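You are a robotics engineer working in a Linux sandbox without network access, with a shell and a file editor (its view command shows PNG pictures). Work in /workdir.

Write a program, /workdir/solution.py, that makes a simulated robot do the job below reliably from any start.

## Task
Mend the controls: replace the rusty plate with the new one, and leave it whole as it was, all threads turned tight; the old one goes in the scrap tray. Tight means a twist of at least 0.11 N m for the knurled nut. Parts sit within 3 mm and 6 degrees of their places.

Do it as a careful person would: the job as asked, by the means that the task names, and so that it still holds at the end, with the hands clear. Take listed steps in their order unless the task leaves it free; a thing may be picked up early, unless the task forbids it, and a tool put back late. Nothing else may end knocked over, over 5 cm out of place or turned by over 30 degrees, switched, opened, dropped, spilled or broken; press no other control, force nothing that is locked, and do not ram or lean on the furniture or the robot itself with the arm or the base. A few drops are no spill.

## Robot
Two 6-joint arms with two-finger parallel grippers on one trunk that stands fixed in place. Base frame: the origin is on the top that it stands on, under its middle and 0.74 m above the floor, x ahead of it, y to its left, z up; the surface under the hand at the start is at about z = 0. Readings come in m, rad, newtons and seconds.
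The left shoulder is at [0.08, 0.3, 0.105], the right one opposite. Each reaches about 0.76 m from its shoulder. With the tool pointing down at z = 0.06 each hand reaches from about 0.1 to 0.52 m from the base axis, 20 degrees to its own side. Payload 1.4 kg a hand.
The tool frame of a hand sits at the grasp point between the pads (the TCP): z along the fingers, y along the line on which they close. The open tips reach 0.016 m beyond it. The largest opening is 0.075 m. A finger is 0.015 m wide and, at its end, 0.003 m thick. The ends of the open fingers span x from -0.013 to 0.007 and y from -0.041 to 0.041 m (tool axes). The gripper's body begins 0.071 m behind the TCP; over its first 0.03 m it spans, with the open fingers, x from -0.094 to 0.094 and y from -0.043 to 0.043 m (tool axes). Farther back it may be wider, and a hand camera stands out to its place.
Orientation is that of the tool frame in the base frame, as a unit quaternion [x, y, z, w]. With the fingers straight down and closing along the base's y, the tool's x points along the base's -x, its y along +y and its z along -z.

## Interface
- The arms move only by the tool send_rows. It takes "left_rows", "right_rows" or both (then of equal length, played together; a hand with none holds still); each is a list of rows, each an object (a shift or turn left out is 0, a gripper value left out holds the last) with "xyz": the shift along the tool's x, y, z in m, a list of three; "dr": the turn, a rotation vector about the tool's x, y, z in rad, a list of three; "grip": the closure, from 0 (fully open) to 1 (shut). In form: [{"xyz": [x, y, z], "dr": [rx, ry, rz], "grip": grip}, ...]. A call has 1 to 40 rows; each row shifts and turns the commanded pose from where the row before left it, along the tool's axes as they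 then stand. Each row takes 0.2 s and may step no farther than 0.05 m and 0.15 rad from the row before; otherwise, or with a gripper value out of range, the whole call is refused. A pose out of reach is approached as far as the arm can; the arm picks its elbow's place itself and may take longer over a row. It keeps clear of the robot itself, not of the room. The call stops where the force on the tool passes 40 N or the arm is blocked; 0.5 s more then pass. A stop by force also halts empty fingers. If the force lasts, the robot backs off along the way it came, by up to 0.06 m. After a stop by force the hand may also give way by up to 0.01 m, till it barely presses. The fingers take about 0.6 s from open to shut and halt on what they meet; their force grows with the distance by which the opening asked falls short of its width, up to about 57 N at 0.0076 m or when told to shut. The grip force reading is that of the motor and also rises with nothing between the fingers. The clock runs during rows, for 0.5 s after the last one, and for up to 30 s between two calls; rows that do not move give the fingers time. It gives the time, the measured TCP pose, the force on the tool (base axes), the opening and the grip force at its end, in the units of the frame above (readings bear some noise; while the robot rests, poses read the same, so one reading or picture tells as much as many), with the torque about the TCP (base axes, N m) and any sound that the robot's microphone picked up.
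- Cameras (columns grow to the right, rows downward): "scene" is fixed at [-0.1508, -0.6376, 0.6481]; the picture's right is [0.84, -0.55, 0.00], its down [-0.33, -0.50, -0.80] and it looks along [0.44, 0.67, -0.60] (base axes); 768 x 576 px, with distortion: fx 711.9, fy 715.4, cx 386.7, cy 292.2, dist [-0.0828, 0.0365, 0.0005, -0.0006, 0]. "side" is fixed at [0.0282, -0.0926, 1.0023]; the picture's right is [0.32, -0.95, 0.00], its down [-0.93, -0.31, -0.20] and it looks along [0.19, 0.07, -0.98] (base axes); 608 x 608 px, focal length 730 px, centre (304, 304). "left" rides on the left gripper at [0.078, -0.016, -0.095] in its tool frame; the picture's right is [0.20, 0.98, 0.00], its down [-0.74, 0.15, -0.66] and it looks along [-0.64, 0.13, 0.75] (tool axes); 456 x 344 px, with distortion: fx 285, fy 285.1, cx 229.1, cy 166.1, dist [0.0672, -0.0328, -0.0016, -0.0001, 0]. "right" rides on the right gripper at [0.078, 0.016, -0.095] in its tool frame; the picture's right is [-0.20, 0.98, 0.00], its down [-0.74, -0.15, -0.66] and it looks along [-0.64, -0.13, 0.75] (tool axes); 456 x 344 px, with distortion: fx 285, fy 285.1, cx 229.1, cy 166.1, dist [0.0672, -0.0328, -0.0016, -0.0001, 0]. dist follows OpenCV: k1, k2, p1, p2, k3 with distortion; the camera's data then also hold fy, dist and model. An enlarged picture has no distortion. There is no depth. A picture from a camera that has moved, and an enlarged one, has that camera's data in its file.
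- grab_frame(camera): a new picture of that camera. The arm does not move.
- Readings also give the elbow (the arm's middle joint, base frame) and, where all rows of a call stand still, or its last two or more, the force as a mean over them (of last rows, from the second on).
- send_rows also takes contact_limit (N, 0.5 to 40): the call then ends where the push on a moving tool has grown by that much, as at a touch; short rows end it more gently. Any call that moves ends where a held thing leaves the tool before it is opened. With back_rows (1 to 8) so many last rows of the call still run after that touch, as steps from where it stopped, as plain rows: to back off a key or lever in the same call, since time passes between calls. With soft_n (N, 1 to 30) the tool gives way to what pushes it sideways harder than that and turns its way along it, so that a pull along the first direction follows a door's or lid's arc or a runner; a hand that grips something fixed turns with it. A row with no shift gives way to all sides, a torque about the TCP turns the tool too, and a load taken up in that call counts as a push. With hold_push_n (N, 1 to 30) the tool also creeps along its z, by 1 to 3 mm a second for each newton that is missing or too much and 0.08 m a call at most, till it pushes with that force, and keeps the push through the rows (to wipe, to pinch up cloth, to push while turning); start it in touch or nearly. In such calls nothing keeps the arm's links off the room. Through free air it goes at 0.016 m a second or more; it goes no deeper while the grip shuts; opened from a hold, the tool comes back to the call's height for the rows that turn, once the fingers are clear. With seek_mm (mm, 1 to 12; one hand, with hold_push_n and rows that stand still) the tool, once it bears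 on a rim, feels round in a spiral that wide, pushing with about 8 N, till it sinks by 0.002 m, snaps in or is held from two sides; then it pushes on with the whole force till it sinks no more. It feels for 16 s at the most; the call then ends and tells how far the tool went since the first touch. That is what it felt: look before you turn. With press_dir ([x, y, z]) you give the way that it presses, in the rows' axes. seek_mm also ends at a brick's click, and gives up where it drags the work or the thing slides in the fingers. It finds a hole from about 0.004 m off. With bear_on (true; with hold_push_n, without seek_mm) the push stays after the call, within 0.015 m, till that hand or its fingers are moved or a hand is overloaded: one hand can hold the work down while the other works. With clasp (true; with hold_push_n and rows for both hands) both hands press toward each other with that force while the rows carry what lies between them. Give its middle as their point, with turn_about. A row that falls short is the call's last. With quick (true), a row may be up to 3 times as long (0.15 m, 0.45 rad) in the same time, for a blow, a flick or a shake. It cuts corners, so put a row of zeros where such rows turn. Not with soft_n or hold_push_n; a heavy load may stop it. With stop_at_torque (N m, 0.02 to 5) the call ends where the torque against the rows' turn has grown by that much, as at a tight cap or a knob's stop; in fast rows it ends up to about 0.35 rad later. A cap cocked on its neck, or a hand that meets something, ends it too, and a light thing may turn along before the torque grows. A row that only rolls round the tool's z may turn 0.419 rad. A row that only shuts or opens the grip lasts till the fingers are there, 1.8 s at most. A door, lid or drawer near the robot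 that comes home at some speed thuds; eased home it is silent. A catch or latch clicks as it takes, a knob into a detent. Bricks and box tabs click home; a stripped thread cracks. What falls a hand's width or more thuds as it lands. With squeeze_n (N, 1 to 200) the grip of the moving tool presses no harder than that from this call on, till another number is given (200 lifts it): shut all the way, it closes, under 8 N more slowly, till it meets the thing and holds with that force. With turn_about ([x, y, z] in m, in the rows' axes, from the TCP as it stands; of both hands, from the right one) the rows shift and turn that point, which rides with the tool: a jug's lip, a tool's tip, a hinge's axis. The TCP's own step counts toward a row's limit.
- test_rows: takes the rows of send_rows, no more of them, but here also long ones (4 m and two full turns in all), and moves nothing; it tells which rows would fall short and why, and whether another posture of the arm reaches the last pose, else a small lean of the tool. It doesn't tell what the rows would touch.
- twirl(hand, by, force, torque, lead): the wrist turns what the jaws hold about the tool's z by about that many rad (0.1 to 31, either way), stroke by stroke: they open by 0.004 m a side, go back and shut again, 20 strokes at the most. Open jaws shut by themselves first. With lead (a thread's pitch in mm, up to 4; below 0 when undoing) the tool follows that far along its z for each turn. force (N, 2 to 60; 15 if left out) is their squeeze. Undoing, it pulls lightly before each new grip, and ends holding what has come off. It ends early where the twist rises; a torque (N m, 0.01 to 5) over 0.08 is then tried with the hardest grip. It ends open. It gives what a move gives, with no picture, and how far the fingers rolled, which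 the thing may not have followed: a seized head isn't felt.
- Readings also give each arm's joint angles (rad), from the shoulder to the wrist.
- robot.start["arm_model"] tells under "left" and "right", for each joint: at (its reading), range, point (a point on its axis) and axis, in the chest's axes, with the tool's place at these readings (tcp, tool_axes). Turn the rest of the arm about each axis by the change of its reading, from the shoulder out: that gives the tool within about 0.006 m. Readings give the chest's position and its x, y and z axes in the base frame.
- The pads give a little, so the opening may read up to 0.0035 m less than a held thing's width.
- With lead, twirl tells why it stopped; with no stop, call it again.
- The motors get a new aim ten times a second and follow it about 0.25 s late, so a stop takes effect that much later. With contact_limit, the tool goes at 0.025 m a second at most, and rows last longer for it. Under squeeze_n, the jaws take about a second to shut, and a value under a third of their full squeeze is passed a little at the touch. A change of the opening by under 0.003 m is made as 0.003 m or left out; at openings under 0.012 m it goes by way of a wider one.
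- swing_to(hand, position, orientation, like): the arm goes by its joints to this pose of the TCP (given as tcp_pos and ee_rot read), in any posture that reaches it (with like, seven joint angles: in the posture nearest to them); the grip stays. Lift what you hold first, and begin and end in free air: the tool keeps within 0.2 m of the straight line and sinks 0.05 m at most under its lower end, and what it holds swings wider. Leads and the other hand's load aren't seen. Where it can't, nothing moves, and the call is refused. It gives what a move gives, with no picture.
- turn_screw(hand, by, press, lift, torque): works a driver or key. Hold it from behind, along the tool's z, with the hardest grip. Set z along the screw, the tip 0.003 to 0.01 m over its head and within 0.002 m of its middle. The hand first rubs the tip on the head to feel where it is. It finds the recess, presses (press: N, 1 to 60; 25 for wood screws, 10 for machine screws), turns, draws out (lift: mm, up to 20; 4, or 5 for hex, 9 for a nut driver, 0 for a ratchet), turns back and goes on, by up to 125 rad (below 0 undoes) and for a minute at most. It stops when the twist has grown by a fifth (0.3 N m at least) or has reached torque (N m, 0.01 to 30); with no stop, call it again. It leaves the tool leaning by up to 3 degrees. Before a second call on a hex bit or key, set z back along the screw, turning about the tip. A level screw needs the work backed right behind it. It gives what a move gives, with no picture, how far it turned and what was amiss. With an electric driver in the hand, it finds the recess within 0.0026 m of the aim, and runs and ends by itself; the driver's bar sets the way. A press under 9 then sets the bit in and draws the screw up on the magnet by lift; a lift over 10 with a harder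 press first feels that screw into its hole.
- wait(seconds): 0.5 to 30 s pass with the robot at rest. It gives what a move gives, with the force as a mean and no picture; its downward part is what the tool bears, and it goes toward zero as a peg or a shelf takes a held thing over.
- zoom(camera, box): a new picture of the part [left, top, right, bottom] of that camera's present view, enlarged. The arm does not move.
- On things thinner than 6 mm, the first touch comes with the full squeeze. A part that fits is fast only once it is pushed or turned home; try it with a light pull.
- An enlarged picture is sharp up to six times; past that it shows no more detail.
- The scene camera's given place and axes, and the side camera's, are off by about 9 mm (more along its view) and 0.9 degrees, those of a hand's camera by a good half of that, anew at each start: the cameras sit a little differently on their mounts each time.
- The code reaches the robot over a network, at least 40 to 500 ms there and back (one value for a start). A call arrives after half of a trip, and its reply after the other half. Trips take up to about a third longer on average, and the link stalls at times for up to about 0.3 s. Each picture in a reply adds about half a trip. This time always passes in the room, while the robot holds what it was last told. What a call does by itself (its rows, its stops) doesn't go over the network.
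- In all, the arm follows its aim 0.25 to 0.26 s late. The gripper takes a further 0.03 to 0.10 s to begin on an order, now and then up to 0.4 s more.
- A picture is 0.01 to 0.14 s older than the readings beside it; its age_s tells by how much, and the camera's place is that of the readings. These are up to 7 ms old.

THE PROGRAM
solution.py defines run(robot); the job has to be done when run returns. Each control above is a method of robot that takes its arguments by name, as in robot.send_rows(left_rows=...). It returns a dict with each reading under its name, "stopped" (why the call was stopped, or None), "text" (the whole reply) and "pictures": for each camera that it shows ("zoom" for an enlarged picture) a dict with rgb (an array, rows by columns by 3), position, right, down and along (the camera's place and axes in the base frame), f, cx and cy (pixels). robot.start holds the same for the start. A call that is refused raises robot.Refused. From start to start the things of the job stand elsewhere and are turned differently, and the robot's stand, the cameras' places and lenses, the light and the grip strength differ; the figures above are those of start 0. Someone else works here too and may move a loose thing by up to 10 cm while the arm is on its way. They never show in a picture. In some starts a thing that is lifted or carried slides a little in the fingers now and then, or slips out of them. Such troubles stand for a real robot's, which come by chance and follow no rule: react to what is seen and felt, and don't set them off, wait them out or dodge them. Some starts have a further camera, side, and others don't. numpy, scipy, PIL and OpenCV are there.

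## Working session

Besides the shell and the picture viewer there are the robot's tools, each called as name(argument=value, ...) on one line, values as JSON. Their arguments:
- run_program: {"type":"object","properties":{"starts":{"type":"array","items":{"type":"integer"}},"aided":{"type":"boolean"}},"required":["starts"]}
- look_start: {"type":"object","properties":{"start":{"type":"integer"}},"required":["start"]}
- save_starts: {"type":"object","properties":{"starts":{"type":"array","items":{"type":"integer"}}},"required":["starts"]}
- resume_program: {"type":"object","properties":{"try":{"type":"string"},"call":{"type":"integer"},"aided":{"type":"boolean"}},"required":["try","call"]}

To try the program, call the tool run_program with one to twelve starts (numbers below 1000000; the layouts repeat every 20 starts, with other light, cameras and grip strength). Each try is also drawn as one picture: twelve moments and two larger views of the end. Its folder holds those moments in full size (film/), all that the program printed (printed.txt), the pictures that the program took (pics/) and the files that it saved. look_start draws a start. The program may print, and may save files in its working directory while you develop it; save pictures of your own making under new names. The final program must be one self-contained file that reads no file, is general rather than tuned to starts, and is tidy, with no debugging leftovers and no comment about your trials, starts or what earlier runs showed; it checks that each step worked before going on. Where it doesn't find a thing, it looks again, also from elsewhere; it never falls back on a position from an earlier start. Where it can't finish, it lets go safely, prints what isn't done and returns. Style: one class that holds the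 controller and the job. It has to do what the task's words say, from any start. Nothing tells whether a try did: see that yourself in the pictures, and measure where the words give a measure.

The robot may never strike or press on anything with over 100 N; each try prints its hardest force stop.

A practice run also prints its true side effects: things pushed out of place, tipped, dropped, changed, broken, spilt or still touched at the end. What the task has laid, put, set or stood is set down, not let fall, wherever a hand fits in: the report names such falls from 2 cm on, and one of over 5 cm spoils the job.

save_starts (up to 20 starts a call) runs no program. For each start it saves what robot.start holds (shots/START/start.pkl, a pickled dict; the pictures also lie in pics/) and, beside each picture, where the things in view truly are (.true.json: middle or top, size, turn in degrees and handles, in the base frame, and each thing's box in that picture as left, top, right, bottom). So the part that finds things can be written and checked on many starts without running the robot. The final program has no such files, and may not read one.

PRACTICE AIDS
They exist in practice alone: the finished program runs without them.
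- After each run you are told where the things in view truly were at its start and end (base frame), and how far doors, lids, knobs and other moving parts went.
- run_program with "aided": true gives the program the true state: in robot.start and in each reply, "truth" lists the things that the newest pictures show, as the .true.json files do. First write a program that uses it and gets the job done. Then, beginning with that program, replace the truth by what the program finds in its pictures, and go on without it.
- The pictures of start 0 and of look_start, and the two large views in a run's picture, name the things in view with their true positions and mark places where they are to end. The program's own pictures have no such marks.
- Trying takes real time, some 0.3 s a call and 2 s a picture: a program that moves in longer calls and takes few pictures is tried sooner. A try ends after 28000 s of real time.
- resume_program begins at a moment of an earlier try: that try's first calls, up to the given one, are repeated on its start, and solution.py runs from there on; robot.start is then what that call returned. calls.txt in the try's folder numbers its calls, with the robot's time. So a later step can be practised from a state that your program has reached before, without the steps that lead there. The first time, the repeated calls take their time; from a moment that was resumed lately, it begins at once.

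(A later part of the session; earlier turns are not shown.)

```bash
cd /workdir && cat core.py
```

```text
class Unfinished(Exception):
    """A step could not be done."""


class Slipped(Exception):
    """The held thing has left the fingers."""


class Mender:
    """Controls both arms and does the job."""

    def __init__(self, robot):
        self.robot = robot
        self.state = dict(robot.start)
        self.model = robot.start["arm_model"]
        self.aim = {hand: self.reading(hand) for hand in SIDE}
        self.lens = {hand: make_view(robot.start["pictures"][hand]) for hand in SIDE}
        self.mount = {hand: inverse(self.reading(hand)) @ self.lens[hand].camera for hand in SIDE}
        self.white = dict.fromkeys(SIDE)
        # What the readings get wrong: six joint angles, then a shift and a turn of the arm's foot.
        spread = np.r_[np.radians([1, 1.5, 1.5, 4, 3, 3]), 0.02, 0.02, 0.006, np.radians([0.6, 0.6, 0.6])]
        self.errors = {hand: np.zeros(12) for hand in SIDE}
        self.doubt = {hand: np.diag(spread ** 2) for hand in SIDE}
        self.slack = {hand: np.eye(4) for hand in SIDE}
        self.sightings = dict.fromkeys(SIDE, 0)
        self.hand = None
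        self.held = None
        self.lost = None
        self.friction = [0.0] * 3
        self.jig = None
        self.plate = "rusty plate"
        self.on_post = {"knob": [True] * 3, "nut": [True] * 3}
        self.parked = {"knob": [None] * 3, "nut": [None] * 3}

    # ------------------------------------------------------------ where the working hand is

    def reading(self, hand=None):
        hand = hand or self.hand
        return pose(self.state[hand + "_tcp_pos"], Rotation.from_quat(self.state[hand + "_ee_rot"]).as_matrix())

    def angles(self):
        return np.array(self.state[self.hand + "_joint angles"])[JOINTS]

    def width(self):
        return self.state[self.hand + "_width"]

    def chain(self, angles):
        """The TCP pose at these joint angles, and how it moves with each joint."""
        model = self.model[self.hand]
        frame, pivots, axes = pose(self.robot.start["chest position"]), [], []
        for joint, angle in zip(JOINTS, angles):
            point, axis = np.array(model["point"][joint]), np.array(model["axis"][joint])
            axis = axis / np.linalg.norm(axis)
            pivots.append(apply(frame, point))
            axes.append(frame[:3, :3] @ axis)
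            frame = frame @ pose(point, axis * (angle - model["at"][joint])) @ pose(-point)
        frame = frame @ pose(model["tcp"], Rotation.from_matrix(np.transpose(model["tool_axes"])).as_matrix())
        return frame, np.c_[np.cross(axes, frame[:3, 3] - pivots), axes].T

    def modelled(self, angles):
        errors = self.errors[self.hand]
        frame, jacobian = self.chain(angles + errors[:6])
        return self.slack[self.hand] @ pose(errors[6:9], errors[9:]) @ frame, jacobian

    def tool(self):
        """The best estimate of where the tool truly is."""
        angles = self.angles()
        return self.modelled(angles)[0] @ inverse(self.chain(angles)[0]) @ self.reading()

    def learn(self, found):
        """Update the arm's errors from the jig's pose in a picture (a Kalman step).

        What the lasting errors do not explain is put down to play in the joints, and kept as slack.
        """
        hand = self.hand
        seen = self.jig @ inverse(found.frame) @ inverse(self.mount[hand])
        spin = np.kron(np.eye(2), self.jig[:3, :3])
        carry = lever(seen[:3, 3] - self.jig[:3, 3]) @ spin
        blur = carry @ np.linalg.inv(found.information / 4 + 100 * np.eye(6)) @ carry.T
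        play = np.diag(np.r_[[0.7 * MM] * 3, np.radians([0.25] * 3)] ** 2)
        doubt = self.doubt[hand] + np.diag(np.r_[[1e-4] * 6, 2e-4, 2e-4, 5e-5, 0, 0, 4e-4] ** 2)
        before = self.errors[hand].copy()
        self.slack[hand] = np.eye(4)
        for _ in range(3):
            frame = self.tool()
            jacobian = np.c_[self.modelled(self.angles())[1], lever(frame[:3, 3])]
            gain = doubt @ jacobian.T @ np.linalg.inv(jacobian @ doubt @ jacobian.T + play + blur)
            self.errors[hand] = before + gain @ (gap(frame, seen) + jacobian @ (self.errors[hand] - before))
        self.doubt[hand] = (np.eye(12) - gain @ jacobian) @ doubt
        frame = self.tool()
        rest = play @ np.linalg.solve(play + blur, gap(frame, seen))
        self.slack[hand] = pose(frame[:3, 3] + rest[:3], rest[3:]) @ pose(-frame[:3, 3])
        self.sightings[hand] += 1

    def solve(self, target, angles=None):
        """Joint angles for a true tool pose, and what remains; at a joint's end the tool leans."""
        low, high = np.array(self.model[self.hand]["range"])[JOINTS].T + [[0.015], [-0.015]]
        weights = np.r_[1, 1, 1, 0.02, 0.02, 0.02]
        angles = self.angles() if angles is None else angles
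        for _ in range(40):
            frame, jacobian = self.modelled(angles)
            miss = gap(frame, target)
            free = np.ones(6, bool)
            for _ in range(2):
                step = np.zeros(6)
                step[free] = np.linalg.lstsq(weights[:, None] * jacobian[:, free], weights * miss, rcond=None)[0]
                free &= ~(((angles >= high) & (step > 0)) | ((angles <= low) & (step < 0)))
            if np.abs(step).max() < 2e-5:
                break
            angles = np.clip(angles + step * min(1, 0.3 / np.abs(step).max()), low, high)
        return angles, miss

    def reaches(self, target, lean=0.005):
        """Whether the arm gets to a pose, with the fingers and the camera clear of its own foot."""
        angles, miss = self.solve(target, self.solve(self.facing(target[:3, 3]))[0])
        tip, camera = apply(self.chain(angles)[0], [(0, 0, 0), (0.094, 0, -0.09)]) - (*self.shoulder(), 0)
        cramped = np.hypot(*tip[:2]) < 0.125 or (np.hypot(*camera[:2]) < 0.075 and camera[2] < 0.18)
        return np.linalg.norm(miss[:3]) < MM and np.linalg.norm(miss[3:]) < lean and not cramped

    def shoulder(self):
        return np.array([SHOULDER[0], SHOULDER[1] * SIDE[self.hand]])

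    def facing(self, point, turn=0.0):
        """The tool pointing down at a point, turned from the way in which the arm reaches farthest."""
        away = np.asarray(point[:2]) - self.shoulder()
        return pointing_down(point, np.arctan2(away[1], away[0]) + turn)

    def turn_of(self, frame):
        return wrap(heading(frame) - heading(self.facing(frame[:3, 3])))

    # ------------------------------------------------------------ moving

    def call(self, control, **arguments):
        reply = getattr(self.robot, control)(**arguments)
        self.state.update({key: value for key, value in reply.items() if key != "pictures"})
        return reply

    def send(self, rows, **options):
        reply = self.call("send_rows", **{self.hand + "_rows": rows}, **options)
        if reply["stopped"] or "hold_push_n" in options:
            self.aim[self.hand] = self.reading()
        if self.held and not self.holding(self.held.kind):
            self.lost, self.held = self.tool() @ self.held.grip, None
            raise Slipped
        return reply

    def holding(self, kind):
        low, high = THINGS[kind].widths
        return low < self.width() < high

    def move(self, *targets, step=0.025, turn_step=0.13, opening=None, **options):
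        """Go on from the last aim in straight lines through true tool poses, setting the fingers first."""
        start, angles = self.aim[self.hand], self.angles()
        rows = [] if opening is None else [{"grip": 1 - opening / OPEN}]
        anchor = inverse(self.chain(angles)[0]) @ self.reading()
        for target in targets:
            angles = self.solve(target, angles)[0]
            end = self.chain(angles)[0] @ anchor
            shift, turn = np.split(twist(inverse(start) @ end), 2)
            count = int(max(1, np.ceil(np.linalg.norm(shift) / step), np.ceil(np.linalg.norm(turn) / turn_step)))
            for index in range(count):
                axes = pose(rotation=turn * index / count)[:3, :3]
                rows.append({"xyz": (axes.T @ shift / count).tolist(), "dr": (turn / count).tolist()})
            start = end
        self.aim[self.hand] = start
        for first in range(0, len(rows), 40):
            reply = self.send(rows[first:first + 40], **options)
            if reply["stopped"]:
                break
        return reply

    def near(self, target, across, height, angle=0.02):
        rest = gap(self.tool(), target)
        return np.linalg.norm(rest[:2]) < across and abs(rest[2]) < height and np.linalg.norm(rest[3:]) < angle

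    def settle(self, target, across=MM, height=MM, angle=0.02, tries=6):
        """Nudge the soft arm till its readings put the tool on the target, or as near as it reaches."""
        target = self.modelled(self.solve(target)[0])[0]
        for _ in range(tries):
            if self.near(target, across, height, angle):
                return True
            self.aim[self.hand] = self.reading()
            self.move(target)
        return self.near(target, across, height, angle)

    def travel(self, target, height=CLEAR):
        """Go to a pose by way of a height that clears the work."""
        start, end = (raised(frame, max(0, height - frame[2, 3])) for frame in (self.tool(), target))
        stops = [start] if self.tool()[2, 3] < height else []
        if abs(self.turn_of(end) - self.turn_of(start)) > 1.5:
            stops.append(self.facing((start[:3, 3] + end[:3, 3]) / 2, (self.turn_of(start) + self.turn_of(end)) / 2))
        return self.move(*stops, end, *([target] if target[2, 3] < height else []))

    def rest(self):
        self.travel(pointing_down((0.24, 0.37 * SIDE[self.hand], 0.14), 0), 0.12)

    def use(self, hand):
        """Make a hand the working one, with the other out of its way."""
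        if hand != self.hand and self.hand:
            self.rest()
        self.hand = hand
        if self.jig is not None and self.sightings[hand] < 3:
            self.calibrate_arm()

    def open_to(self, width):
        self.held = None
        self.send([{"grip": 1 - width / OPEN}])

    def shut(self, force):
        self.send([{"grip": 1.0}], squeeze_n=force)

    # ------------------------------------------------------------ looking

    def look(self, point=None, span=None):
        """A picture from the hand; with a point (in the tool's frame), enlarged to span m around it."""
        hand = self.hand
        to_camera = inverse(self.mount[hand])
        if point is None:
            picture = self.robot.grab_frame(camera=hand)["pictures"][hand]
        else:
            lens, seen = self.lens[hand], apply(to_camera, point)
            half = np.clip(span / 2 * lens.focal / seen[2], 38, lens.size[0] / 2) * lens.size / lens.size[0]
            middle = np.clip(project(lens, seen), half, lens.size - half)
            box = [int(round(value)) for value in np.r_[middle - half, middle + half]]
            picture = self.robot.zoom(camera=hand, box=box)["pictures"]["zoom"]
        view = make_view(picture, self.white[hand])
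        if point is None and self.white[hand] is None:
            self.white[hand] = view.white
        view.camera = self.tool() @ self.mount[hand]
        for shape in gripper(self.width()):
            paint(view, view.hidden, shape, to_camera, 1.2 * MM)
        return view

    def look_past_load(self):
        view = self.look()
        if self.held:
            paint(view, view.hidden, THINGS[self.held.kind].shape, inverse(self.mount[self.hand]) @ self.held.grip, 3 * MM)
        return view

    def calibrate_camera(self):
        """Find how the camera sits on its mount from where the open fingertips show."""
        hand = self.hand
        for attempt in range(4):
            self.open_to(OPEN)
            self.travel(pointing_down((0.28 - 0.03 * attempt, (0.32 + 0.03 * attempt) * SIDE[hand], 0.14), 0))
            self.look()
            view, width = self.look((0, 0, 8 * MM), 0.125), self.width()
            view.hidden[:] = 0

            def outlines(frame, step, clip):
                groups = visible_outlines(view, fingertips(width), frame, step, clip)
                ends = [apply(inverse(frame), points)[:, 2] > MM for _, points, _ in groups]
                return [(name, points[end], normals[end]) for (name, points, normals), end in zip(groups, ends)
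                        if end.any()]

            nominal = inverse(self.mount[hand])
            shifts = grid(12 * MM, 0.8 * MM, np.arange(-18, 19, 3) * MM) @ nominal[:3, :3]
            found = fit(view, sweep(view, nominal, outlines, shifts, blur=1.5), outlines,
                        [0.02] * 3 + [0.006] * 3, (6, 4, 3, 2, 2), nominal, 2)
            self.note("tips", view, found, outlines)
            if found.share > 0.85 and found.count > 120:
                self.mount[hand] = inverse(found.frame)
                return
        raise Unfinished(f"the {hand} camera does not show the fingertips")

    def jig_solids(self):
        """The jig with what is on it now, the highest things first."""
        solids = []
        for post, y in enumerate(POSTS):
            knob, nut = self.on_post["knob"][post], self.on_post["nut"][post]
            solids.append(placed(KNOB, pose((0, y, KNOB_SEAT))) if knob else placed(SHAFT, pose((0, y, 0))))
            if nut is None:
                solids.append(placed(turned([(9, 44), (9, 57)]), pose((0, y, 0))))
            else:
                solids.append(placed(NUT, pose((0, y, NUT_SEAT)), not knob) if nut else placed(BUSH, pose((0, y, 0))))
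        if self.plate:
            solids.append(placed(PLATE, pose((0, 0, PLATE_SEAT)), False))
        solids += [placed(POT, pose((0, y, 0))) for y in POSTS]
        return solids + [JIG_WIRING, JIG_BLOCK, JIG_BASE]

    def fit_jig(self, view, expected, span):
        """The jig's fit in a view, sought within span m of where it is expected; None if not there."""
        outlines = outlines_of(view, self.jig_solids())
        if span:
            start = sweep(view, expected, outlines, grid(span, 3 * MM), np.radians([-8, -4, 0, 4, 8]))
            found = fit(view, start, outlines, [0.02] * 3 + [0.1] * 3, (12, 10, 8, 6, 4, 3, 2, 2))
        else:
            found = fit(view, expected, outlines, [3 * MM] * 3 + [0.008] * 3, (7, 5, 3, 2, 2))
        self.note("jig", view, found, outlines)
        return found if found.share > 0.75 and found.count > 50 else None

    def sight(self):
        """Measure the tool's pose against the jig."""
        view = self.look_past_load()
        expected = inverse(view.camera) @ self.jig
        for span in (0, 0.015) if self.sightings[self.hand] else (0.045,):
            found = self.fit_jig(view, expected, span)
            if found:
                self.learn(found)
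                return True
        return False

    def note(self, *details):
        pass

    def over_jig(self, place, yaw=0.0):
        """A pose from which the hand's camera has the jig in plain view."""
        return pointing_down(apply(upright((place[0], place[1], 0.135), yaw), (-0.02, 0, 0)), yaw)

    def jig_patches(self, view):
        near_tray = cv2.dilate(coloured(view, "tray").astype(np.uint8), np.ones((9, 9))) > 0
        found = patches(view, coloured(view, "jig") & ~near_tray, 35 * MM)
        return [patch for patch in found if patch.area > 6e-4 and 0.1 < patch.middle[0] < 0.42]

    def find_jig(self):
        """Survey the table, then look closely at what may be the jig."""
        for hand, x, y, yaw in (("left", 0.26, 0.24, 1.5), ("right", 0.26, 0.24, 1.5), ("left", 0.2, 0.16, 1.2),
                                ("right", 0.2, 0.16, 1.2), ("left", 0.31, 0.2, 1.8), ("right", 0.31, 0.2, 1.8)):
            self.use(hand)
            self.travel(pointing_down((x, y * SIDE[hand], 0.15), -yaw * SIDE[hand]))
            for patch in self.jig_patches(self.look())[:2]:
                if patch.middle[1] * SIDE[hand] > -0.04 and self.examine_jig(patch.middle):
                    return
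        raise Unfinished("the jig was not found")

    def examine_jig(self, place):
        for _ in range(3):
            self.travel(self.over_jig(place))
            view = self.look()
            seen = self.jig_patches(view)
            if not seen:
                return False
            place = seen[0].middle
            expected = inverse(view.camera) @ upright((*place, 0), seen[0].yaw)
            found = self.fit_jig(view, expected, 0.03) if seen[0].length > 0.14 else None
            if found:
                world = view.camera @ found.frame
                self.jig = upright((world[0, 3], world[1, 3], 0), heading(world))
                self.learn(found)
                return True
        return False

    def calibrate_arm(self):
        """See the jig from several postures, which tells the errors of the arm's readings."""
        side = SIDE[self.hand]
        for y, yaw, height in ((0.03, 0, 0.135), (0.05, -0.7, 0.12), (0.06, -1.4, 0.11), (0.02, -0.8, 0.105)):
            target = self.over_jig(apply(self.jig, (0, y * side, 0)), heading(self.jig) + yaw * side)
            self.travel(raised(target, height - target[2, 3]))
            self.sight()
        if self.sightings[self.hand] < 3:
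            raise Unfinished(f"the {self.hand} camera does not show the jig")
```

```bash
cd /workdir && cat job.py
```

```text
    # ------------------------------------------------------------ finding loose things

    def match(self, view, kind, frame, span, yaws=np.radians(np.arange(-9, 10, 3))):
        """The pose of a thing in a view, sought within span m of a pose; None if it is not there."""
        for channel in THINGS[kind].channels:
            outlines, start = outlines_for(view, kind, channel), inverse(view.camera) @ frame
            if THINGS[kind].round:
                start = sweep(view, start, outlines, grid(span, 0.5 * MM))
                found = fit(view, start, outlines, [5 * MM, 5 * MM, 0.7 * MM, 0.01, 0.01, 0.001], (8, 6, 4, 3))
            else:
                if span:
                    start = sweep(view, start, outlines, grid(span, max(3 * MM, span / 16)), yaws, least=0.15)
                found = fit(view, start, outlines, [0.02, 0.02, 0.003, 0.02, 0.02, 0.1], (8, 6, 4, 3, 2, 2), step=3)
            self.note(f"{kind} {channel}", view, found, outlines)
            if found.share > (0.4 if kind == "knob" else 0.7) and found.count > 30:
                world = view.camera @ found.frame
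                return upright(world[:3, 3], heading(world))
        return None

    def spot(self, kind, frame, span=0.015):
        """Look for a thing near a pose, a small one in an enlarged picture."""
        if THINGS[kind].round:
            middle = frame[:3, 3] + (0, 0, THINGS[kind].size[2] / 2)
            return self.match(self.look(apply(inverse(self.tool()), middle), 0.045 + 2 * span), kind, frame, span)
        return self.match(self.look_past_load(), kind, frame, span)

    def viewpoints(self, guess):
        """Poses from which to look for a thing: over a guess first, then all round it."""
        rings = [(0, 0)] + [(radius, angle) for radius, count in ((0.08, 4), (0.16, 6))
                            for angle in np.linspace(0, 2 * np.pi, count, endpoint=False)]
        for radius, angle in rings:
            x, y = guess[:2] + radius * np.array([np.sin(angle), np.cos(angle)])
            target = self.facing((np.clip(x, 0.2, self.jig[0, 3] + 0.1), y, 0.135)) @ pose((0.025, 0, 0))
            if self.reaches(target, 0.3):
                yield target

    def search(self, kind, guess):
        """The pose of a thing that is thought to be near a point."""
        for target in self.viewpoints(guess):
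            self.travel(target)
            view = self.look_past_load()
            for frame, span, yaws in self.candidates(view, kind)[:3]:
                if THINGS[kind].round:
                    self.travel(self.facing((*frame[:2, 3], CLEAR)))
                    found = self.spot(kind, frame, span)
                else:
                    found = self.match(view, kind, frame, span, yaws)
                if found is not None:
                    return found
        raise Unfinished(f"the {kind} was not found")

    def candidates(self, view, kind):
        """(pose, doubt in m, turns to try) of the patches of colour in a view that may be a kind of thing."""
        if kind == "tray":
            found = [patch for patch in patches(view, coloured(view, kind), 0.028) if patch.area > 1e-3]
            return [(upright((*patch.middle, 0)), 0.08, np.radians(np.arange(0, 180, 5))) for patch in found[:1]]
        if kind == "new plate":
            boards = [patch for patch in patches(view, coloured(view, kind), 0.012) if patch.area > 3e-3]
            found = [patch for patch in patches(view, gaps_in(coloured(view, kind)), 0.02) if patch.length > 0.06]
            return [(upright((*patch.middle, 0.019), patch.yaw), 0.045, np.radians(np.arange(-9, 10, 3)))
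                    for patch in found if boards]
        return []

    # ------------------------------------------------------------ taking and setting down

    def on_jig(self, post, height):
        return apply(self.jig, (0, POSTS[post], height))

    def use_nearer(self, point):
        self.use("left" if point[1] > 0 else "right")

    def grasp(self, kind, frame):
        """The most upright tool pose in which the arm can take a thing that lies at a pose, and lift it."""
        point, tips = frame[:3, 3], THINGS[kind].tips
        if point[2] < 5 * MM:
            tips = max(tips, 0)
        if THINGS[kind].round:
            yaws = [heading(self.facing(point))]
        else:
            along = heading(self.jig) - SIDE[self.hand] * np.pi / 2
            yaws = along + wrap(heading(frame) - heading(self.jig), np.pi) + np.array([0, np.pi])
        for lean in np.arange(0, 0.4, 0.04):
            for yaw in yaws:
                excess = self.turn_of(pointing_down(point, yaw))
                excess -= np.clip(excess, -ROLL, ROLL)
                target = pointing_down(point, yaw - excess) @ pose(rotation=(0, -lean, 0)) @ pose((0, 0, -TIP - tips))
                if abs(excess) < 0.15 and self.reaches(target) and self.reaches(raised(target, 0.03)):
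                    return target
        raise Unfinished(f"the {kind} is out of reach")

    def take(self, kind, frame):
        """Shut the fingers on a thing that lies at a pose; tells whether they hold it."""
        yaw = heading(self.tool()) + (0 if THINGS[kind].round else np.pi / 2)
        self.shut(THINGS[kind].squeeze)
        self.note("took")
        if self.holding(kind):
            self.hold(kind, inverse(self.tool()) @ upright(frame[:3, 3], yaw))
        return self.holding(kind)

    def hold(self, kind, grip):
        grip[1, 3] = 0
        self.held = SimpleNamespace(kind=kind, grip=grip)

    def carrying(self, point, yaw=None):
        """The tool pose that has the held thing upright with its foot on a point, and a long one along a yaw."""
        if yaw is None:
            return upright(point, heading(self.facing(point))) @ inverse(self.held.grip)
        both = [upright(point, yaw + turn) @ inverse(self.held.grip) for turn in (0, np.pi)]
        return min(both, key=lambda target: abs(self.turn_of(target)))

    def approach(self, target, above):
        """Come down to a pose near the jig, given as a function, and check it in pictures."""
        self.travel(raised(target(), above))
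        self.sight()
        self.settle(raised(target(), above), 2 * MM, 3 * MM)
        self.move(target(), step=0.008)
        self.sight()
        return self.settle(target())

    def fetch(self, kind, frame):
        """Pick up a thing that was last seen at a pose."""
        for _ in range(5):
            self.open_to(THINGS[kind].opening)
            self.travel(raised(self.grasp(kind, frame), 0.03))
            seen = self.spot(kind, frame)
            if seen is not None:
                self.settle(raised(self.grasp(kind, seen), 0.03), 2 * MM, 3 * MM)
                self.move(self.grasp(kind, seen), step=0.008)
                frame, seen = seen, self.spot(kind, seen, 6 * MM)
            if seen is not None:
                self.settle(self.grasp(kind, seen), 1.5 * MM, 0.8 * MM, 0.03)
                self.note("taking")
                if self.take(kind, seen):
                    self.move(raised(self.tool(), 0.025), step=0.008)
                    self.measure_grip()
                    return
                self.open_to(THINGS[kind].opening)
            self.note("TROUBLE fetch")
            frame = self.search(kind, frame[:3, 3])
        raise Unfinished(f"the {kind} could not be picked up")

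    def measure_grip(self):
        """See how the held thing sits between the fingers."""
        kind, grip = self.held.kind, self.held.grip
        to_camera = inverse(self.mount[self.hand])
        if THINGS[kind].round:
            view = self.look(apply(grip, (0, 0, THINGS[kind].size[2] / 2)), 0.05)
            spread = [2 * MM, 0.3 * MM, 0.7 * MM, 0.005, 0.03, 0.001]
            shifts = np.outer(np.arange(-7, 7.1, 0.25) * MM, (1, 0, 0))
        else:
            view = self.look()
            spread = [0.5 * MM, 3 * MM, 2 * MM, 0.05, 0.01, 0.01]
            shifts = np.outer(np.arange(-10, 10.1, 1) * MM, (0, 1, 0))
        outlines = outlines_for(view, kind, THINGS[kind].channels[0])
        found = fit(view, sweep(view, to_camera @ grip, outlines, shifts), outlines, spread, (10, 8, 6, 4, 3, 2), step=3)
        self.note("held", view, found, outlines)
        print("   grip", twist(inverse(grip) @ self.mount[self.hand] @ found.frame) * np.r_[[1e3] * 3, [57.3] * 3],
              (self.mount[self.hand] @ found.frame)[:3, 3] * 1e3)
        if found.share > 0.6 and found.count > 20:
            self.held.grip = self.mount[self.hand] @ found.frame

    def free_spot(self, kind, post):
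        """A bare place on the table beside the jig, as near to a post as may be."""
        row = 1 if kind == "knob" else -1
        taken = [frame[:3, 3] for frames in self.parked.values() for frame in frames if frame is not None]
        spots = [apply(self.jig, (side * x, y, 0)) for side in (row, -row) for x in (0.078, 0.118)
                 for y in sorted(np.arange(-4, 5) * 0.024, key=lambda y: abs(y - POSTS[post]))]
        for spot in spots:
            if all(np.linalg.norm(spot - other) > 0.04 for other in taken) and self.reaches(self.carrying(spot)):
                self.travel(raised(self.carrying(spot), CLEAR - self.carrying(spot)[2, 3]))
                if self.bare(self.look_past_load(), spot):
                    return spot
        raise Unfinished(f"there is no free place for a {kind}")

    def bare(self, view, spot):
        disc = grid(0.026, 0.002)
        disc = spot + disc[np.linalg.norm(disc, axis=1) < 0.026]
        pixels = project(view, apply(inverse(view.camera), disc))
        shown = inside(view, pixels) & (sample(view.hidden, pixels[None])[0] == 0)
        light, warm, red = (sample(cv2.GaussianBlur(view.channels[name], (0, 0), 1), pixels[None])[0][shown]
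                            for name in ("light", "warm", "red"))
        if shown.mean() < 0.4:
            return False
        odd = (np.abs(light - np.median(light)) > 0.4) | (np.abs(warm) > 0.2) | (np.abs(red) > 0.2)
        self.note(f"bare: shown {shown.mean():.2f} odd {odd.mean():.3f} light {np.median(light):.2f}")
        return odd.mean() < 0.02 and abs(np.median(light)) < 0.45

    def set_down(self, target, floor=0.0):
        """Lower the held thing till it or the fingertips touch a floor, let go and draw back."""
        target = raised(target, max(0, floor - apply(target, (0, 0, TIP))[2]))
        self.move(raised(target, 6 * MM), step=0.015)
        self.move(raised(target, -2 * MM), step=0.003)
        self.settle(target, 5 * MM, 1.5 * MM, 0.05, 2)
        self.note("setting down")
        if floor:
            self.settle(raised(self.tool(), 2.5 * MM), 5 * MM, 1.5 * MM, 0.05, 3)
        self.note("eased")
        self.open_to(THINGS[self.held.kind].opening)
        self.move(raised(target, 30 * MM), step=0.01)

    def park(self, post):
        """Stand the held part on the table."""
        kind = self.held.kind
        self.measure_grip()
        spot = self.free_spot(kind, post)
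        self.set_down(self.carrying(spot))
        seen = self.spot(kind, upright(spot))
        if seen is None:
            self.note("TROUBLE park")
        self.parked[kind][post] = upright(spot) if seen is None else seen

    # ------------------------------------------------------------ taking the controls apart

    def pull_knob(self, post):
        self.use_nearer(self.on_jig(post, 0))
        self.open_to(THINGS["knob"].opening)
        self.approach(lambda: self.grasp("knob", upright(self.on_jig(post, KNOB_SEAT))), 25 * MM)
        if not self.take("knob", upright(self.on_jig(post, KNOB_SEAT))):
            raise Unfinished("no knob")
        self.move(raised(self.tool(), CLEAR - self.tool()[2, 3]), step=0.005)
        self.note("pulled")
        self.on_post["knob"][post] = False
        self.park(post)

    def over_nut(self, post, height, turn=0.0):
        """The tool at a post, with its tips a height above the plate."""
        return self.facing(self.on_jig(post, NUT_SEAT + TIP + height), turn)

    def stroke_range(self, post):
        """The turns of the tool between which it stays upright over a post."""
        ends = []
        for sign in (-1, 1):
            turn = 0.3
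            while turn < 1.85 and self.reaches(self.over_nut(post, 8 * MM, sign * (turn + 0.1))):
                turn += 0.1
            ends.append(sign * turn)
        return ends

    def roll(self, post, end, heights, pace=0.3, **options):
        """Turn the tool about a post, while its tips pass through some heights above the plate."""
        start = wrap(heading(self.tool()) - heading(self.over_nut(post, 0)))
        shares = np.linspace(0, 1, int(max(3, np.ceil(abs(end - start) / pace))) + 1)[1:]
        heights = np.interp(shares, np.linspace(0, 1, len(heights)), heights)
        targets = [self.over_nut(post, height, start + share * (end - start)) for share, height in zip(shares, heights)]
        if pace > 0.13:
            options.update(quick=True, turn_step=0.4)
        return self.move(*targets, **options)

    def wind_back(self, post, turn, rise):
        """Let go of a nut that stands a rise above its seat, and place the fingers for the next stroke."""
        height = max(0.6 * MM, rise - 0.5 * MM)
        self.held = None
        self.roll(post, turn, [height + lift * MM for lift in (1, 3, 3, 3, 0)], opening=26 * MM)
        self.settle(self.over_nut(post, height, turn), 2 * MM, 0.6 * MM + rise / 4, 0.04)
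        self.note("settled")
        return height

    def unscrew_nut(self, post):
        self.use_nearer(self.on_jig(post, 0))
        self.open_to(THINGS["nut"].opening)
        self.approach(lambda: self.over_nut(post, 3 * MM), 25 * MM)
        self.on_post["nut"][post] = None
        low, high = self.stroke_range(post)
        lead = PITCH * (high - low) / (2 * np.pi)
        rise = 0.0
        for stroke in range(int(2 * THREAD / lead)):
            height = self.wind_back(post, low, rise)
            before = self.tool()
            self.roll(post, high, [height, height + lead], opening=0, squeeze_n=40 if stroke else 60)
            self.note("rolled")
            grip = inverse(before) @ upright(self.on_jig(post, NUT_SEAT + rise), heading(before))
            rise = min(rise + lead, THREAD)
            if rise == THREAD:
                before = self.tool()
                self.move(self.over_nut(post, height + 13 * MM, high), step=0.004)
                self.note("pulled")
                if self.tool()[2, 3] - before[2, 3] > 6 * MM and self.holding("nut"):
                    break
                self.move(self.over_nut(post, height, high), step=0.006)
        else:
            raise Unfinished("a nut did not come off")
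        self.hold("nut", grip)
        self.move(self.facing(self.on_jig(post, CLEAR), high), step=0.006)
        self.on_post["nut"][post] = False
        self.park(post)

    def scrap_plate(self):
        self.use("right")
        self.open_to(THINGS["rusty plate"].opening)
        self.approach(lambda: self.grasp("rusty plate", raised(self.jig, PLATE_SEAT)), 30 * MM)
        if not self.take("rusty plate", raised(self.jig, PLATE_SEAT)):
            raise Unfinished("no plate")
        self.move(raised(self.tool(), 0.035), step=0.004)
        self.note("lifted")
        self.plate = None
        tray = self.search("tray", apply(self.jig, (0, -0.26, 0)))
        self.travel(self.carrying((*tray[:2, 3], 0.06), heading(tray)))
        if self.spot("tray", tray, 0) is None:
            self.note("TROUBLE tray")
        self.measure_grip()
        self.set_down(self.carrying((*tray[:2, 3], TRAY_FLOOR), heading(tray)), TRAY_FLOOR)
        self.travel(self.facing((*tray[:2, 3], 0.135)) @ pose((0.025, 0, 0)))
        view = self.look()
        self.match(view, "rusty plate", raised(tray, TRAY_FLOOR), 0.015)
        self.match(view, "tray", tray, 0.015)

    # ------------------------------------------------------------ putting the controls together

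    def foot(self):
        """Where the held thing's foot is, in the jig's frame."""
        return (inverse(self.jig) @ self.tool() @ self.held.grip)[:3, 3]

    def over_post(self, post, height, shift=(0, 0)):
        """The tool pose that has the held thing on a post's axis, with its foot at a height."""
        point = apply(self.jig, (shift[0], POSTS[post] + shift[1], height))
        return self.carrying(point, None if THINGS[self.held.kind].round else heading(self.jig))

    def bring(self, post):
        """Carry the held thing to just above a post, and measure both there."""
        self.travel(self.over_post(post, SHAFT_TOP + 10 * MM))
        self.sight()
        self.measure_grip()
        self.settle(self.over_post(post, SHAFT_TOP + 5 * MM), 2 * MM, 2 * MM)
        self.sight()

    def lower_past(self, post, ledge):
        """Lower the held thing past a ledge on a post; where it catches, circle lightly till it sinks."""
        for centre in np.array([(0, 0), (0, 0), (1, 0), (-1, 0), (0, 1), (0, -1)]) * 1.5 * MM:
            self.move(self.over_post(post, ledge + 4 * MM, centre), step=0.005)
            self.settle(self.over_post(post, ledge + 2 * MM, centre), 0.7 * MM, MM, 0.015, 4)
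            self.move(self.over_post(post, ledge - 4 * MM, centre), step=0.003)
            print("   down", ledge, centre * 1e3, self.foot() * 1e3 - (0, POSTS[post] * 1e3, 0))
            if self.foot()[2] > ledge - 1.2 * MM:
                circles = [self.over_post(post, ledge - (0.5 + 4 * share) * MM,
                                          centre + (3 + 3 * share) * MM * np.array([np.cos(angle), np.sin(angle)]))
                           for share, angle in np.linspace((0, 0), (1, 8 * np.pi), 33)]
                self.move(*circles, self.over_post(post, ledge - 4 * MM, centre))
                print("   circled", self.foot() * 1e3 - (0, POSTS[post] * 1e3, 0))
            if self.foot()[2] < ledge - 1.2 * MM:
                return True
        return False

    def fit_plate(self):
        self.use("left")
        self.open_to(OPEN)
        self.fetch("new plate", self.search("new plate", apply(self.jig, (0.03, 0.245, 0))))
        self.bring(1)
        if not (self.lower_past(1, SHAFT_TOP) and self.lower_past(1, BUSH_TOP)):
            raise Unfinished("the new plate does not go over the posts")
        self.move(self.over_post(1, PLATE_SEAT - 3 * MM), step=0.003)
        self.note(f"plate foot {self.foot() * 1e3}")
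        self.move(self.over_post(1, PLATE_SEAT + MM))
        self.open_to(THINGS["new plate"].opening)
        self.plate = "new plate"
        self.move(raised(self.tool(), 0.035), step=0.01)

    def twist_felt(self):
        return self.state[self.hand + "_wrist_torque"][2]

    def fit_nut(self, post):
        self.use_nearer(self.on_jig(post, 0))
        self.fetch("nut", self.parked["nut"][post])
        self.parked["nut"][post] = None
        self.bring(post)
        if not (self.lower_past(post, SHAFT_TOP) and self.lower_past(post, BUSH_TOP)):
            raise Unfinished("a nut does not go on its post")
        self.on_post["nut"][post] = None
        low, high = self.stroke_range(post)
        lead = PITCH * (high - low) / (2 * np.pi)
        height = self.tool()[2, 3] - TIP - NUT_SEAT
        self.held = None
        self.roll(post, low, [height - 4 * MM] * 2, pace=0.12)
        self.note("started")
        rise, free = THREAD - lead / 2, [self.twist_felt()]
        for stroke in range(int(2 * THREAD / lead)):
            height = self.wind_back(post, high, rise)
            press = 3 * MM if stroke < 2 else 0
            self.roll(post, low, [height - press, height - press - lead], opening=0, squeeze_n=40)
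            self.note("rolled")
            rise = max(rise - lead, 0)
            if self.holding("nut") and self.twist_felt() < np.median(free) + 0.08:
                free.append(self.twist_felt())
            elif self.tighten(post, np.median(free), 3):
                self.friction[post] = np.median(free)
                break
        else:
            raise Unfinished("a nut does not get tight")
        self.open_to(26 * MM)
        self.on_post["nut"][post] = True
        self.move(raised(self.tool(), 0.03), step=0.01)
        self.sight()
        self.spot("nut", upright(self.on_jig(post, NUT_SEAT)), 3 * MM)

    def tighten(self, post, friction, strokes):
        """Short strokes with the hardest grip; tells whether the nut held out against each."""
        for _ in range(strokes):
            height, felt = self.wind_back(post, 0.5, 1.5 * MM), []
            for turn in (0.17, -0.16, -0.5):
                self.roll(post, turn, [height] * 2, pace=0.12, opening=None if felt else 0, squeeze_n=200)
                felt.append(self.twist_felt() - friction)
            self.note(f"tightened {np.round(felt, 2)}")
            if not self.holding("nut") or np.mean(felt) < 0.06:
                return False
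        return np.mean(felt) > 0.14

    def retighten(self, post):
        self.use_nearer(self.on_jig(post, 0))
        self.open_to(26 * MM)
        self.approach(lambda: self.over_nut(post, 3 * MM), 25 * MM)
        if not any(self.tighten(post, self.friction[post], 2) for _ in range(4)):
            raise Unfinished("a nut does not get tight")
        self.open_to(26 * MM)
        self.move(raised(self.tool(), 0.03), step=0.01)

    def fit_knob(self, post):
        self.use_nearer(self.on_jig(post, 0))
        self.fetch("knob", self.parked["knob"][post])
        self.parked["knob"][post] = None
        self.bring(post)
        if not self.lower_past(post, SHAFT_TOP):
            raise Unfinished("a knob does not go on its shaft")
        self.move(self.over_post(post, KNOB_SEAT), step=0.004)
        for beyond in (18 * MM, 30 * MM):
            reply = self.move(self.over_post(post, KNOB_SEAT - beyond), step=0.003)
            self.note(f"pushed {self.foot() * 1e3}")
            if "snap" in reply["text"]:
                break
        self.move(self.over_post(post, KNOB_SEAT), step=0.008)
        self.note(f"eased {self.foot() * 1e3}")
        self.open_to(THINGS["knob"].opening)
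        self.on_post["knob"][post] = True
        self.move(raised(self.tool(), 0.03), step=0.01)
        self.sight()
        self.spot("knob", upright(self.on_jig(post, KNOB_SEAT)), 3 * MM)

    def posts(self):
        """The posts in the order that spares a change of hands."""
        return [0, 1, 2] if self.hand == "left" else [2, 1, 0]

    def mend(self):
        for hand in ("right", "left"):
            self.use(hand)
            self.calibrate_camera()
        self.find_jig()
        for step in (self.pull_knob, self.unscrew_nut):
            for post in self.posts():
                self.note(f"STEP {step.__name__} {post}")
                step(post)
        self.note("STEP scrap_plate")
        self.scrap_plate()
        self.note("STEP fit_plate")
        self.fit_plate()
        for step in (self.fit_nut, self.retighten, self.fit_knob):
            for post in self.posts():
                self.note(f"STEP {step.__name__} {post}")
                step(post)
        self.rest()
```

```bash
cd /workdir && cat dev.py drops.py summ.py
```

```text
"""development harness: logging, overlays, checkpoints"""
import time;T0=time.time()
import pickle, os, sys, traceback, numpy as np, cv2
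np.set_printoptions(linewidth=220,suppress=True,precision=2)
OUT=sys.stdout
def logto():
    global OUT
    OUT=sys.stdout;sys.stdout=open('log.txt','w',buffering=1)
def say(*a):
    print(*a);print(*a,file=OUT,flush=True)
def load(*files):
    ns={'__name__':'mend'}
    exec(compile(''.join(open('/workdir/'+f).read() for f in files),'mend','exec'),ns)
    return ns
class Proxy:
    def __init__(s,robot,n=0): s._r=robot;s.start=robot.start;s.Refused=robot.Refused;s.n=n;s.truth=robot.start.get('truth');s.pic=None;s.known={}
    def __getattr__(s,name):
        f=getattr(s._r,name)
        def g(**k):
            s.n+=1;r=f(**k)
            if 'truth' in r: s.truth=r['truth']
            if r.get('pictures'): s.pic=list(r['pictures'].values())[0]
            if r.get('stopped'): print('   [%d] STOPPED %s: %s'%(s.n,name,r['stopped']))
            extra=[l for l in r['text'].split('\n') if not l.startswith(('left_','right_','chest','time_s','left joints','right joints','taken')) and 'it has an f' not in l]
            if extra: print('   [%d] %s says:'%(s.n,name),' | '.join(extra))
            return r
        return g
def make(ns,verbose=True):
    M=ns['Mender'];project=ns['project']
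    class Dev(M):
        k=0
        def note(s,tag,view=None,found=None,outlines=None):
            if view is None:
                if tag.startswith('STEP'): s.checkpoint('_'.join(tag.split()[1:]))
                s.show(tag)
                if tag.startswith(('STEP','TROUBLE')): s.moved()
                return
            im=view.rgb.copy();im[view.hidden>0]=im[view.hidden>0]*0.8+np.array([0,0,40])
            if found is not None:
                for ch,P,n in outlines(found.frame,5,True):
                    for u in project(view,P): im[int(round(u[1])),int(round(u[0]))]=(0,255,0)
                W=view.camera@found.frame
                if s.jig is not None: W=ns['inverse'](s.jig)@W
                if verbose and (tag!='jig' or found.share<0.88 or np.abs(W[:3,3]).max()>0.003): print('   [%d] fit %s share %.2f n %d sigma'%(s.robot.n,tag,found.share,found.count),np.sqrt(np.diag(np.linalg.inv(found.information+1e3*np.eye(6))))[:3]*1e3,'at',W[:3,3]*1e3)
            os.makedirs('ov',exist_ok=True);cv2.imwrite('ov/%04d_%s.jpg'%(s.robot.n,tag.split()[0]),im[...,::-1],[1,90])
        def look(s,*a,**k):
            v=M.look(s,*a,**k);os.makedirs('lk',exist_ok=True)
            p=dict(s.robot.pic);p['rgb']=cv2.imencode('.png',p['rgb'])[1]
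            pickle.dump(dict(pic=p,st=s.snap(),truth=s.robot.truth,chest=s.robot.start['chest position']),open('lk/%04d.pkl'%s.robot.n,'wb'));return v
        def snap(s):
            d={k:v for k,v in s.__dict__.items() if k not in('robot','lens')};d['state']={k:v for k,v in s.state.items() if k not in('pictures','truth')};return d
        def checkpoint(s,name):
            d=s.snap();d['lens']={h:type(v)(focal=v.focal,centre=v.centre,size=v.size) for h,v in s.lens.items()}
            pickle.dump((s.robot.n,d),open('ck_%s.pkl'%name,'wb'));print('CHECKPOINT',name,'call',s.robot.n,'t',s.state['time_s'],'real %.0f'%(time.time()-T0))
        def show(s,tag=''):
            hand=s.hand;T=s.tool()
            if s.jig is not None: T=ns['inverse'](s.jig)@T
            z=T[:3,2]
            print('[%d]'%s.robot.n,tag,hand[0].upper(),'t %.0f'%s.state['time_s'],'tcp',np.round(T[:3,3]*1e3,1),'lean',np.degrees(z[:2]).round(1),'yaw %.1f'%np.degrees(ns['heading'](T)),'F',s.state[hand+'_contact_force'],'Tz',s.state[hand+'_wrist_torque'][2],'w %.1f'%(s.width()*1e3),s.state[hand+'_grip_force'])
        def moved(s):
            """print what the truth shows to have changed place"""
            out=[]
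            for t in s.robot.truth or[]:
                if 'centre' not in t: continue
                old=s.robot.known.setdefault(t['name'],[])
                if not any(np.abs(np.array(t['centre'])-o).max()<0.0025 for o in old):
                    old.append(np.array(t['centre']));out.append((t['name'],t['centre'],t.get('yaw'),t.get('tilt')))
            if out: print('   NEWLY',out)
        def truth(s,*names):
            print('   truth',[(t['name'][:7],t['centre'],t.get('yaw'),t.get('tilt')) for t in s.robot.truth or[] if 'centre' in t and any(n in t['name'] for n in names)])
    def new(robot,ck=None):
        if ck is None: return Dev(Proxy(robot))
        n,d=pickle.load(open('/workdir/runs/'+ck,'rb'));m=Dev.__new__(Dev);m.__dict__.update(d);m.robot=Proxy(robot,n)
        print('resumed',m.state['time_s'],robot.start.get('time_s'));return m
    return new
def full(ns,robot):
    m=make(ns)(robot);m.moved()
    try: m.mend();print('DONE t',m.state['time_s'],'real %.0f'%(time.time()-T0),'cpu %.0f'%time.process_time())
    except Exception:
        traceback.print_exc(file=sys.stdout);m.checkpoint('failed');m.show('FAILED');m.robot.wait(seconds=1);m.robot.grab_frame(camera='scene');m.moved();m.look();m.moved()
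"""practice only: let parts fall at random moments of their way, and photograph where they land"""
import dev,numpy as np,traceback,sys
ns=dev.load('geo.py','core.py','job.py');globals().update({k:v for k,v in ns.items() if not k.startswith('__')})
def run(robot):
    dev.logto()
    m=dev.make(ns)(robot)
    rng=np.random.default_rng(int(abs(robot.start['left_tcp_pos'][2]*1e4)+abs(robot.start['right_tcp_pos'][0]*1e5)))
    J=[t for t in robot.start['truth'] if t['name']=='control jig'][0]['centre']
    def drop(points,yaw=None):
        P=np.array(points);run=np.r_[0,np.cumsum(np.linalg.norm(np.diff(P,axis=0),axis=1))];s=rng.uniform(0,run[-1])
        at=lambda s:np.array([np.interp(s,run,P[:,k]) for k in range(3)])
        kind=m.held.kind
        T=[m.carrying(p,yaw) for p,r in zip(P,run) if r<s]+[m.carrying(at(s),yaw)]
        nxt=m.carrying(at(min(s+0.02,run[-1])),yaw)
        m.move(*T)
        tw=twist(inverse(m.tool())@nxt);m.held=None
        m.send([{'xyz':(tw[:3]*rng.uniform(0,1)).tolist(),'grip':1-(m.width()+0.012)/OPEN}]);m.aim[m.hand]=m.reading()
        m.open_to(OPEN)
        before={(t['name'],tuple(t['centre'])) for t in m.robot.truth if 'centre' in t}
        m.robot.wait(seconds=1.5)
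        seen={}
        for k,target in enumerate(m.viewpoints(at(s))):
            if k>=4: break
            m.travel(target);m.look()
            for t in m.robot.truth:
                if kind.split()[0] in t['name'] and 'centre' in t and (t['name'],tuple(t['centre'])) not in known: seen[tuple(t['centre'])]=t
        for c,t in seen.items():
            known.add((t['name'],c))
            dev.say('DROP %s call %d from'%(kind,m.robot.n),np.round(apply(inverse(m.jig),at(s))*1e3),'to',np.round((np.array(c)-(J[0],J[1],0))*1e3),'yaw',t['yaw'],'tilt',t['tilt'])
        if not seen: dev.say('DROP %s call %d from'%(kind,m.robot.n),np.round(apply(inverse(m.jig),at(s))*1e3),'UNSEEN')
    known={(n,(J[0],round(J[1]+y,3),z)) for y in POSTS for n,z in (('dome knob',0.062),('knurled nut',0.047))}
    def park(post):
        side=1 if m.held.kind=='knob' else -1
        y=POSTS[post]
        drop([apply(m.jig,p) for p in ((0,y,0.069),(side*0.078,y,0.069),(side*0.078,y,0.02))])
    type(m).park=lambda s,post:park(post)
    try:
        for hand in ("right", "left"):
            m.use(hand);m.calibrate_camera()
        m.find_jig()
        for step in (m.pull_knob,m.unscrew_nut):
            for post in m.posts():
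                try: step(post)
                except (Unfinished,Slipped): traceback.print_exc(file=sys.stdout);dev.say('failed',step.__name__,post);m.open_to(OPEN)
        m.use('right');m.open_to(0.052)
        m.approach(lambda: m.grasp("rusty plate", raised(m.jig, PLATE_SEAT)), 30 * MM)
        if m.take("rusty plate", raised(m.jig, PLATE_SEAT)):
            m.move(raised(m.tool(), 0.03), step=0.004);m.plate=None
            drop([apply(m.jig,p) for p in ((0,0,0.071),(rng.uniform(-.04,.04),-0.25,0.071))],heading(m.jig))
        m.use("left");m.open_to(OPEN)
        m.fetch("new plate", m.search("new plate", apply(m.jig, (0.03, 0.245, 0))))
        p=(m.tool()@m.held.grip)[:3,3]
        drop([p,(p[0],p[1],0.073),m.on_jig(1,0.073)],heading(m.jig))
    except Exception: traceback.print_exc(file=sys.stdout);dev.say('crashed')
import sys,glob,re,ast,os
for d in sorted(glob.glob('runs/%s_start*'%sys.argv[1]),key=lambda s:int(s.split('start')[1])):
    f=d+'/log.txt' if os.path.exists(d+'/log.txt') else d+'/printed.txt'
    print('==',d)
    for l in open(f):
        if re.search(sys.argv[2],l): print('  ',l.strip()[:int(sys.argv[3]) if len(sys.argv)>3 else 170])
```

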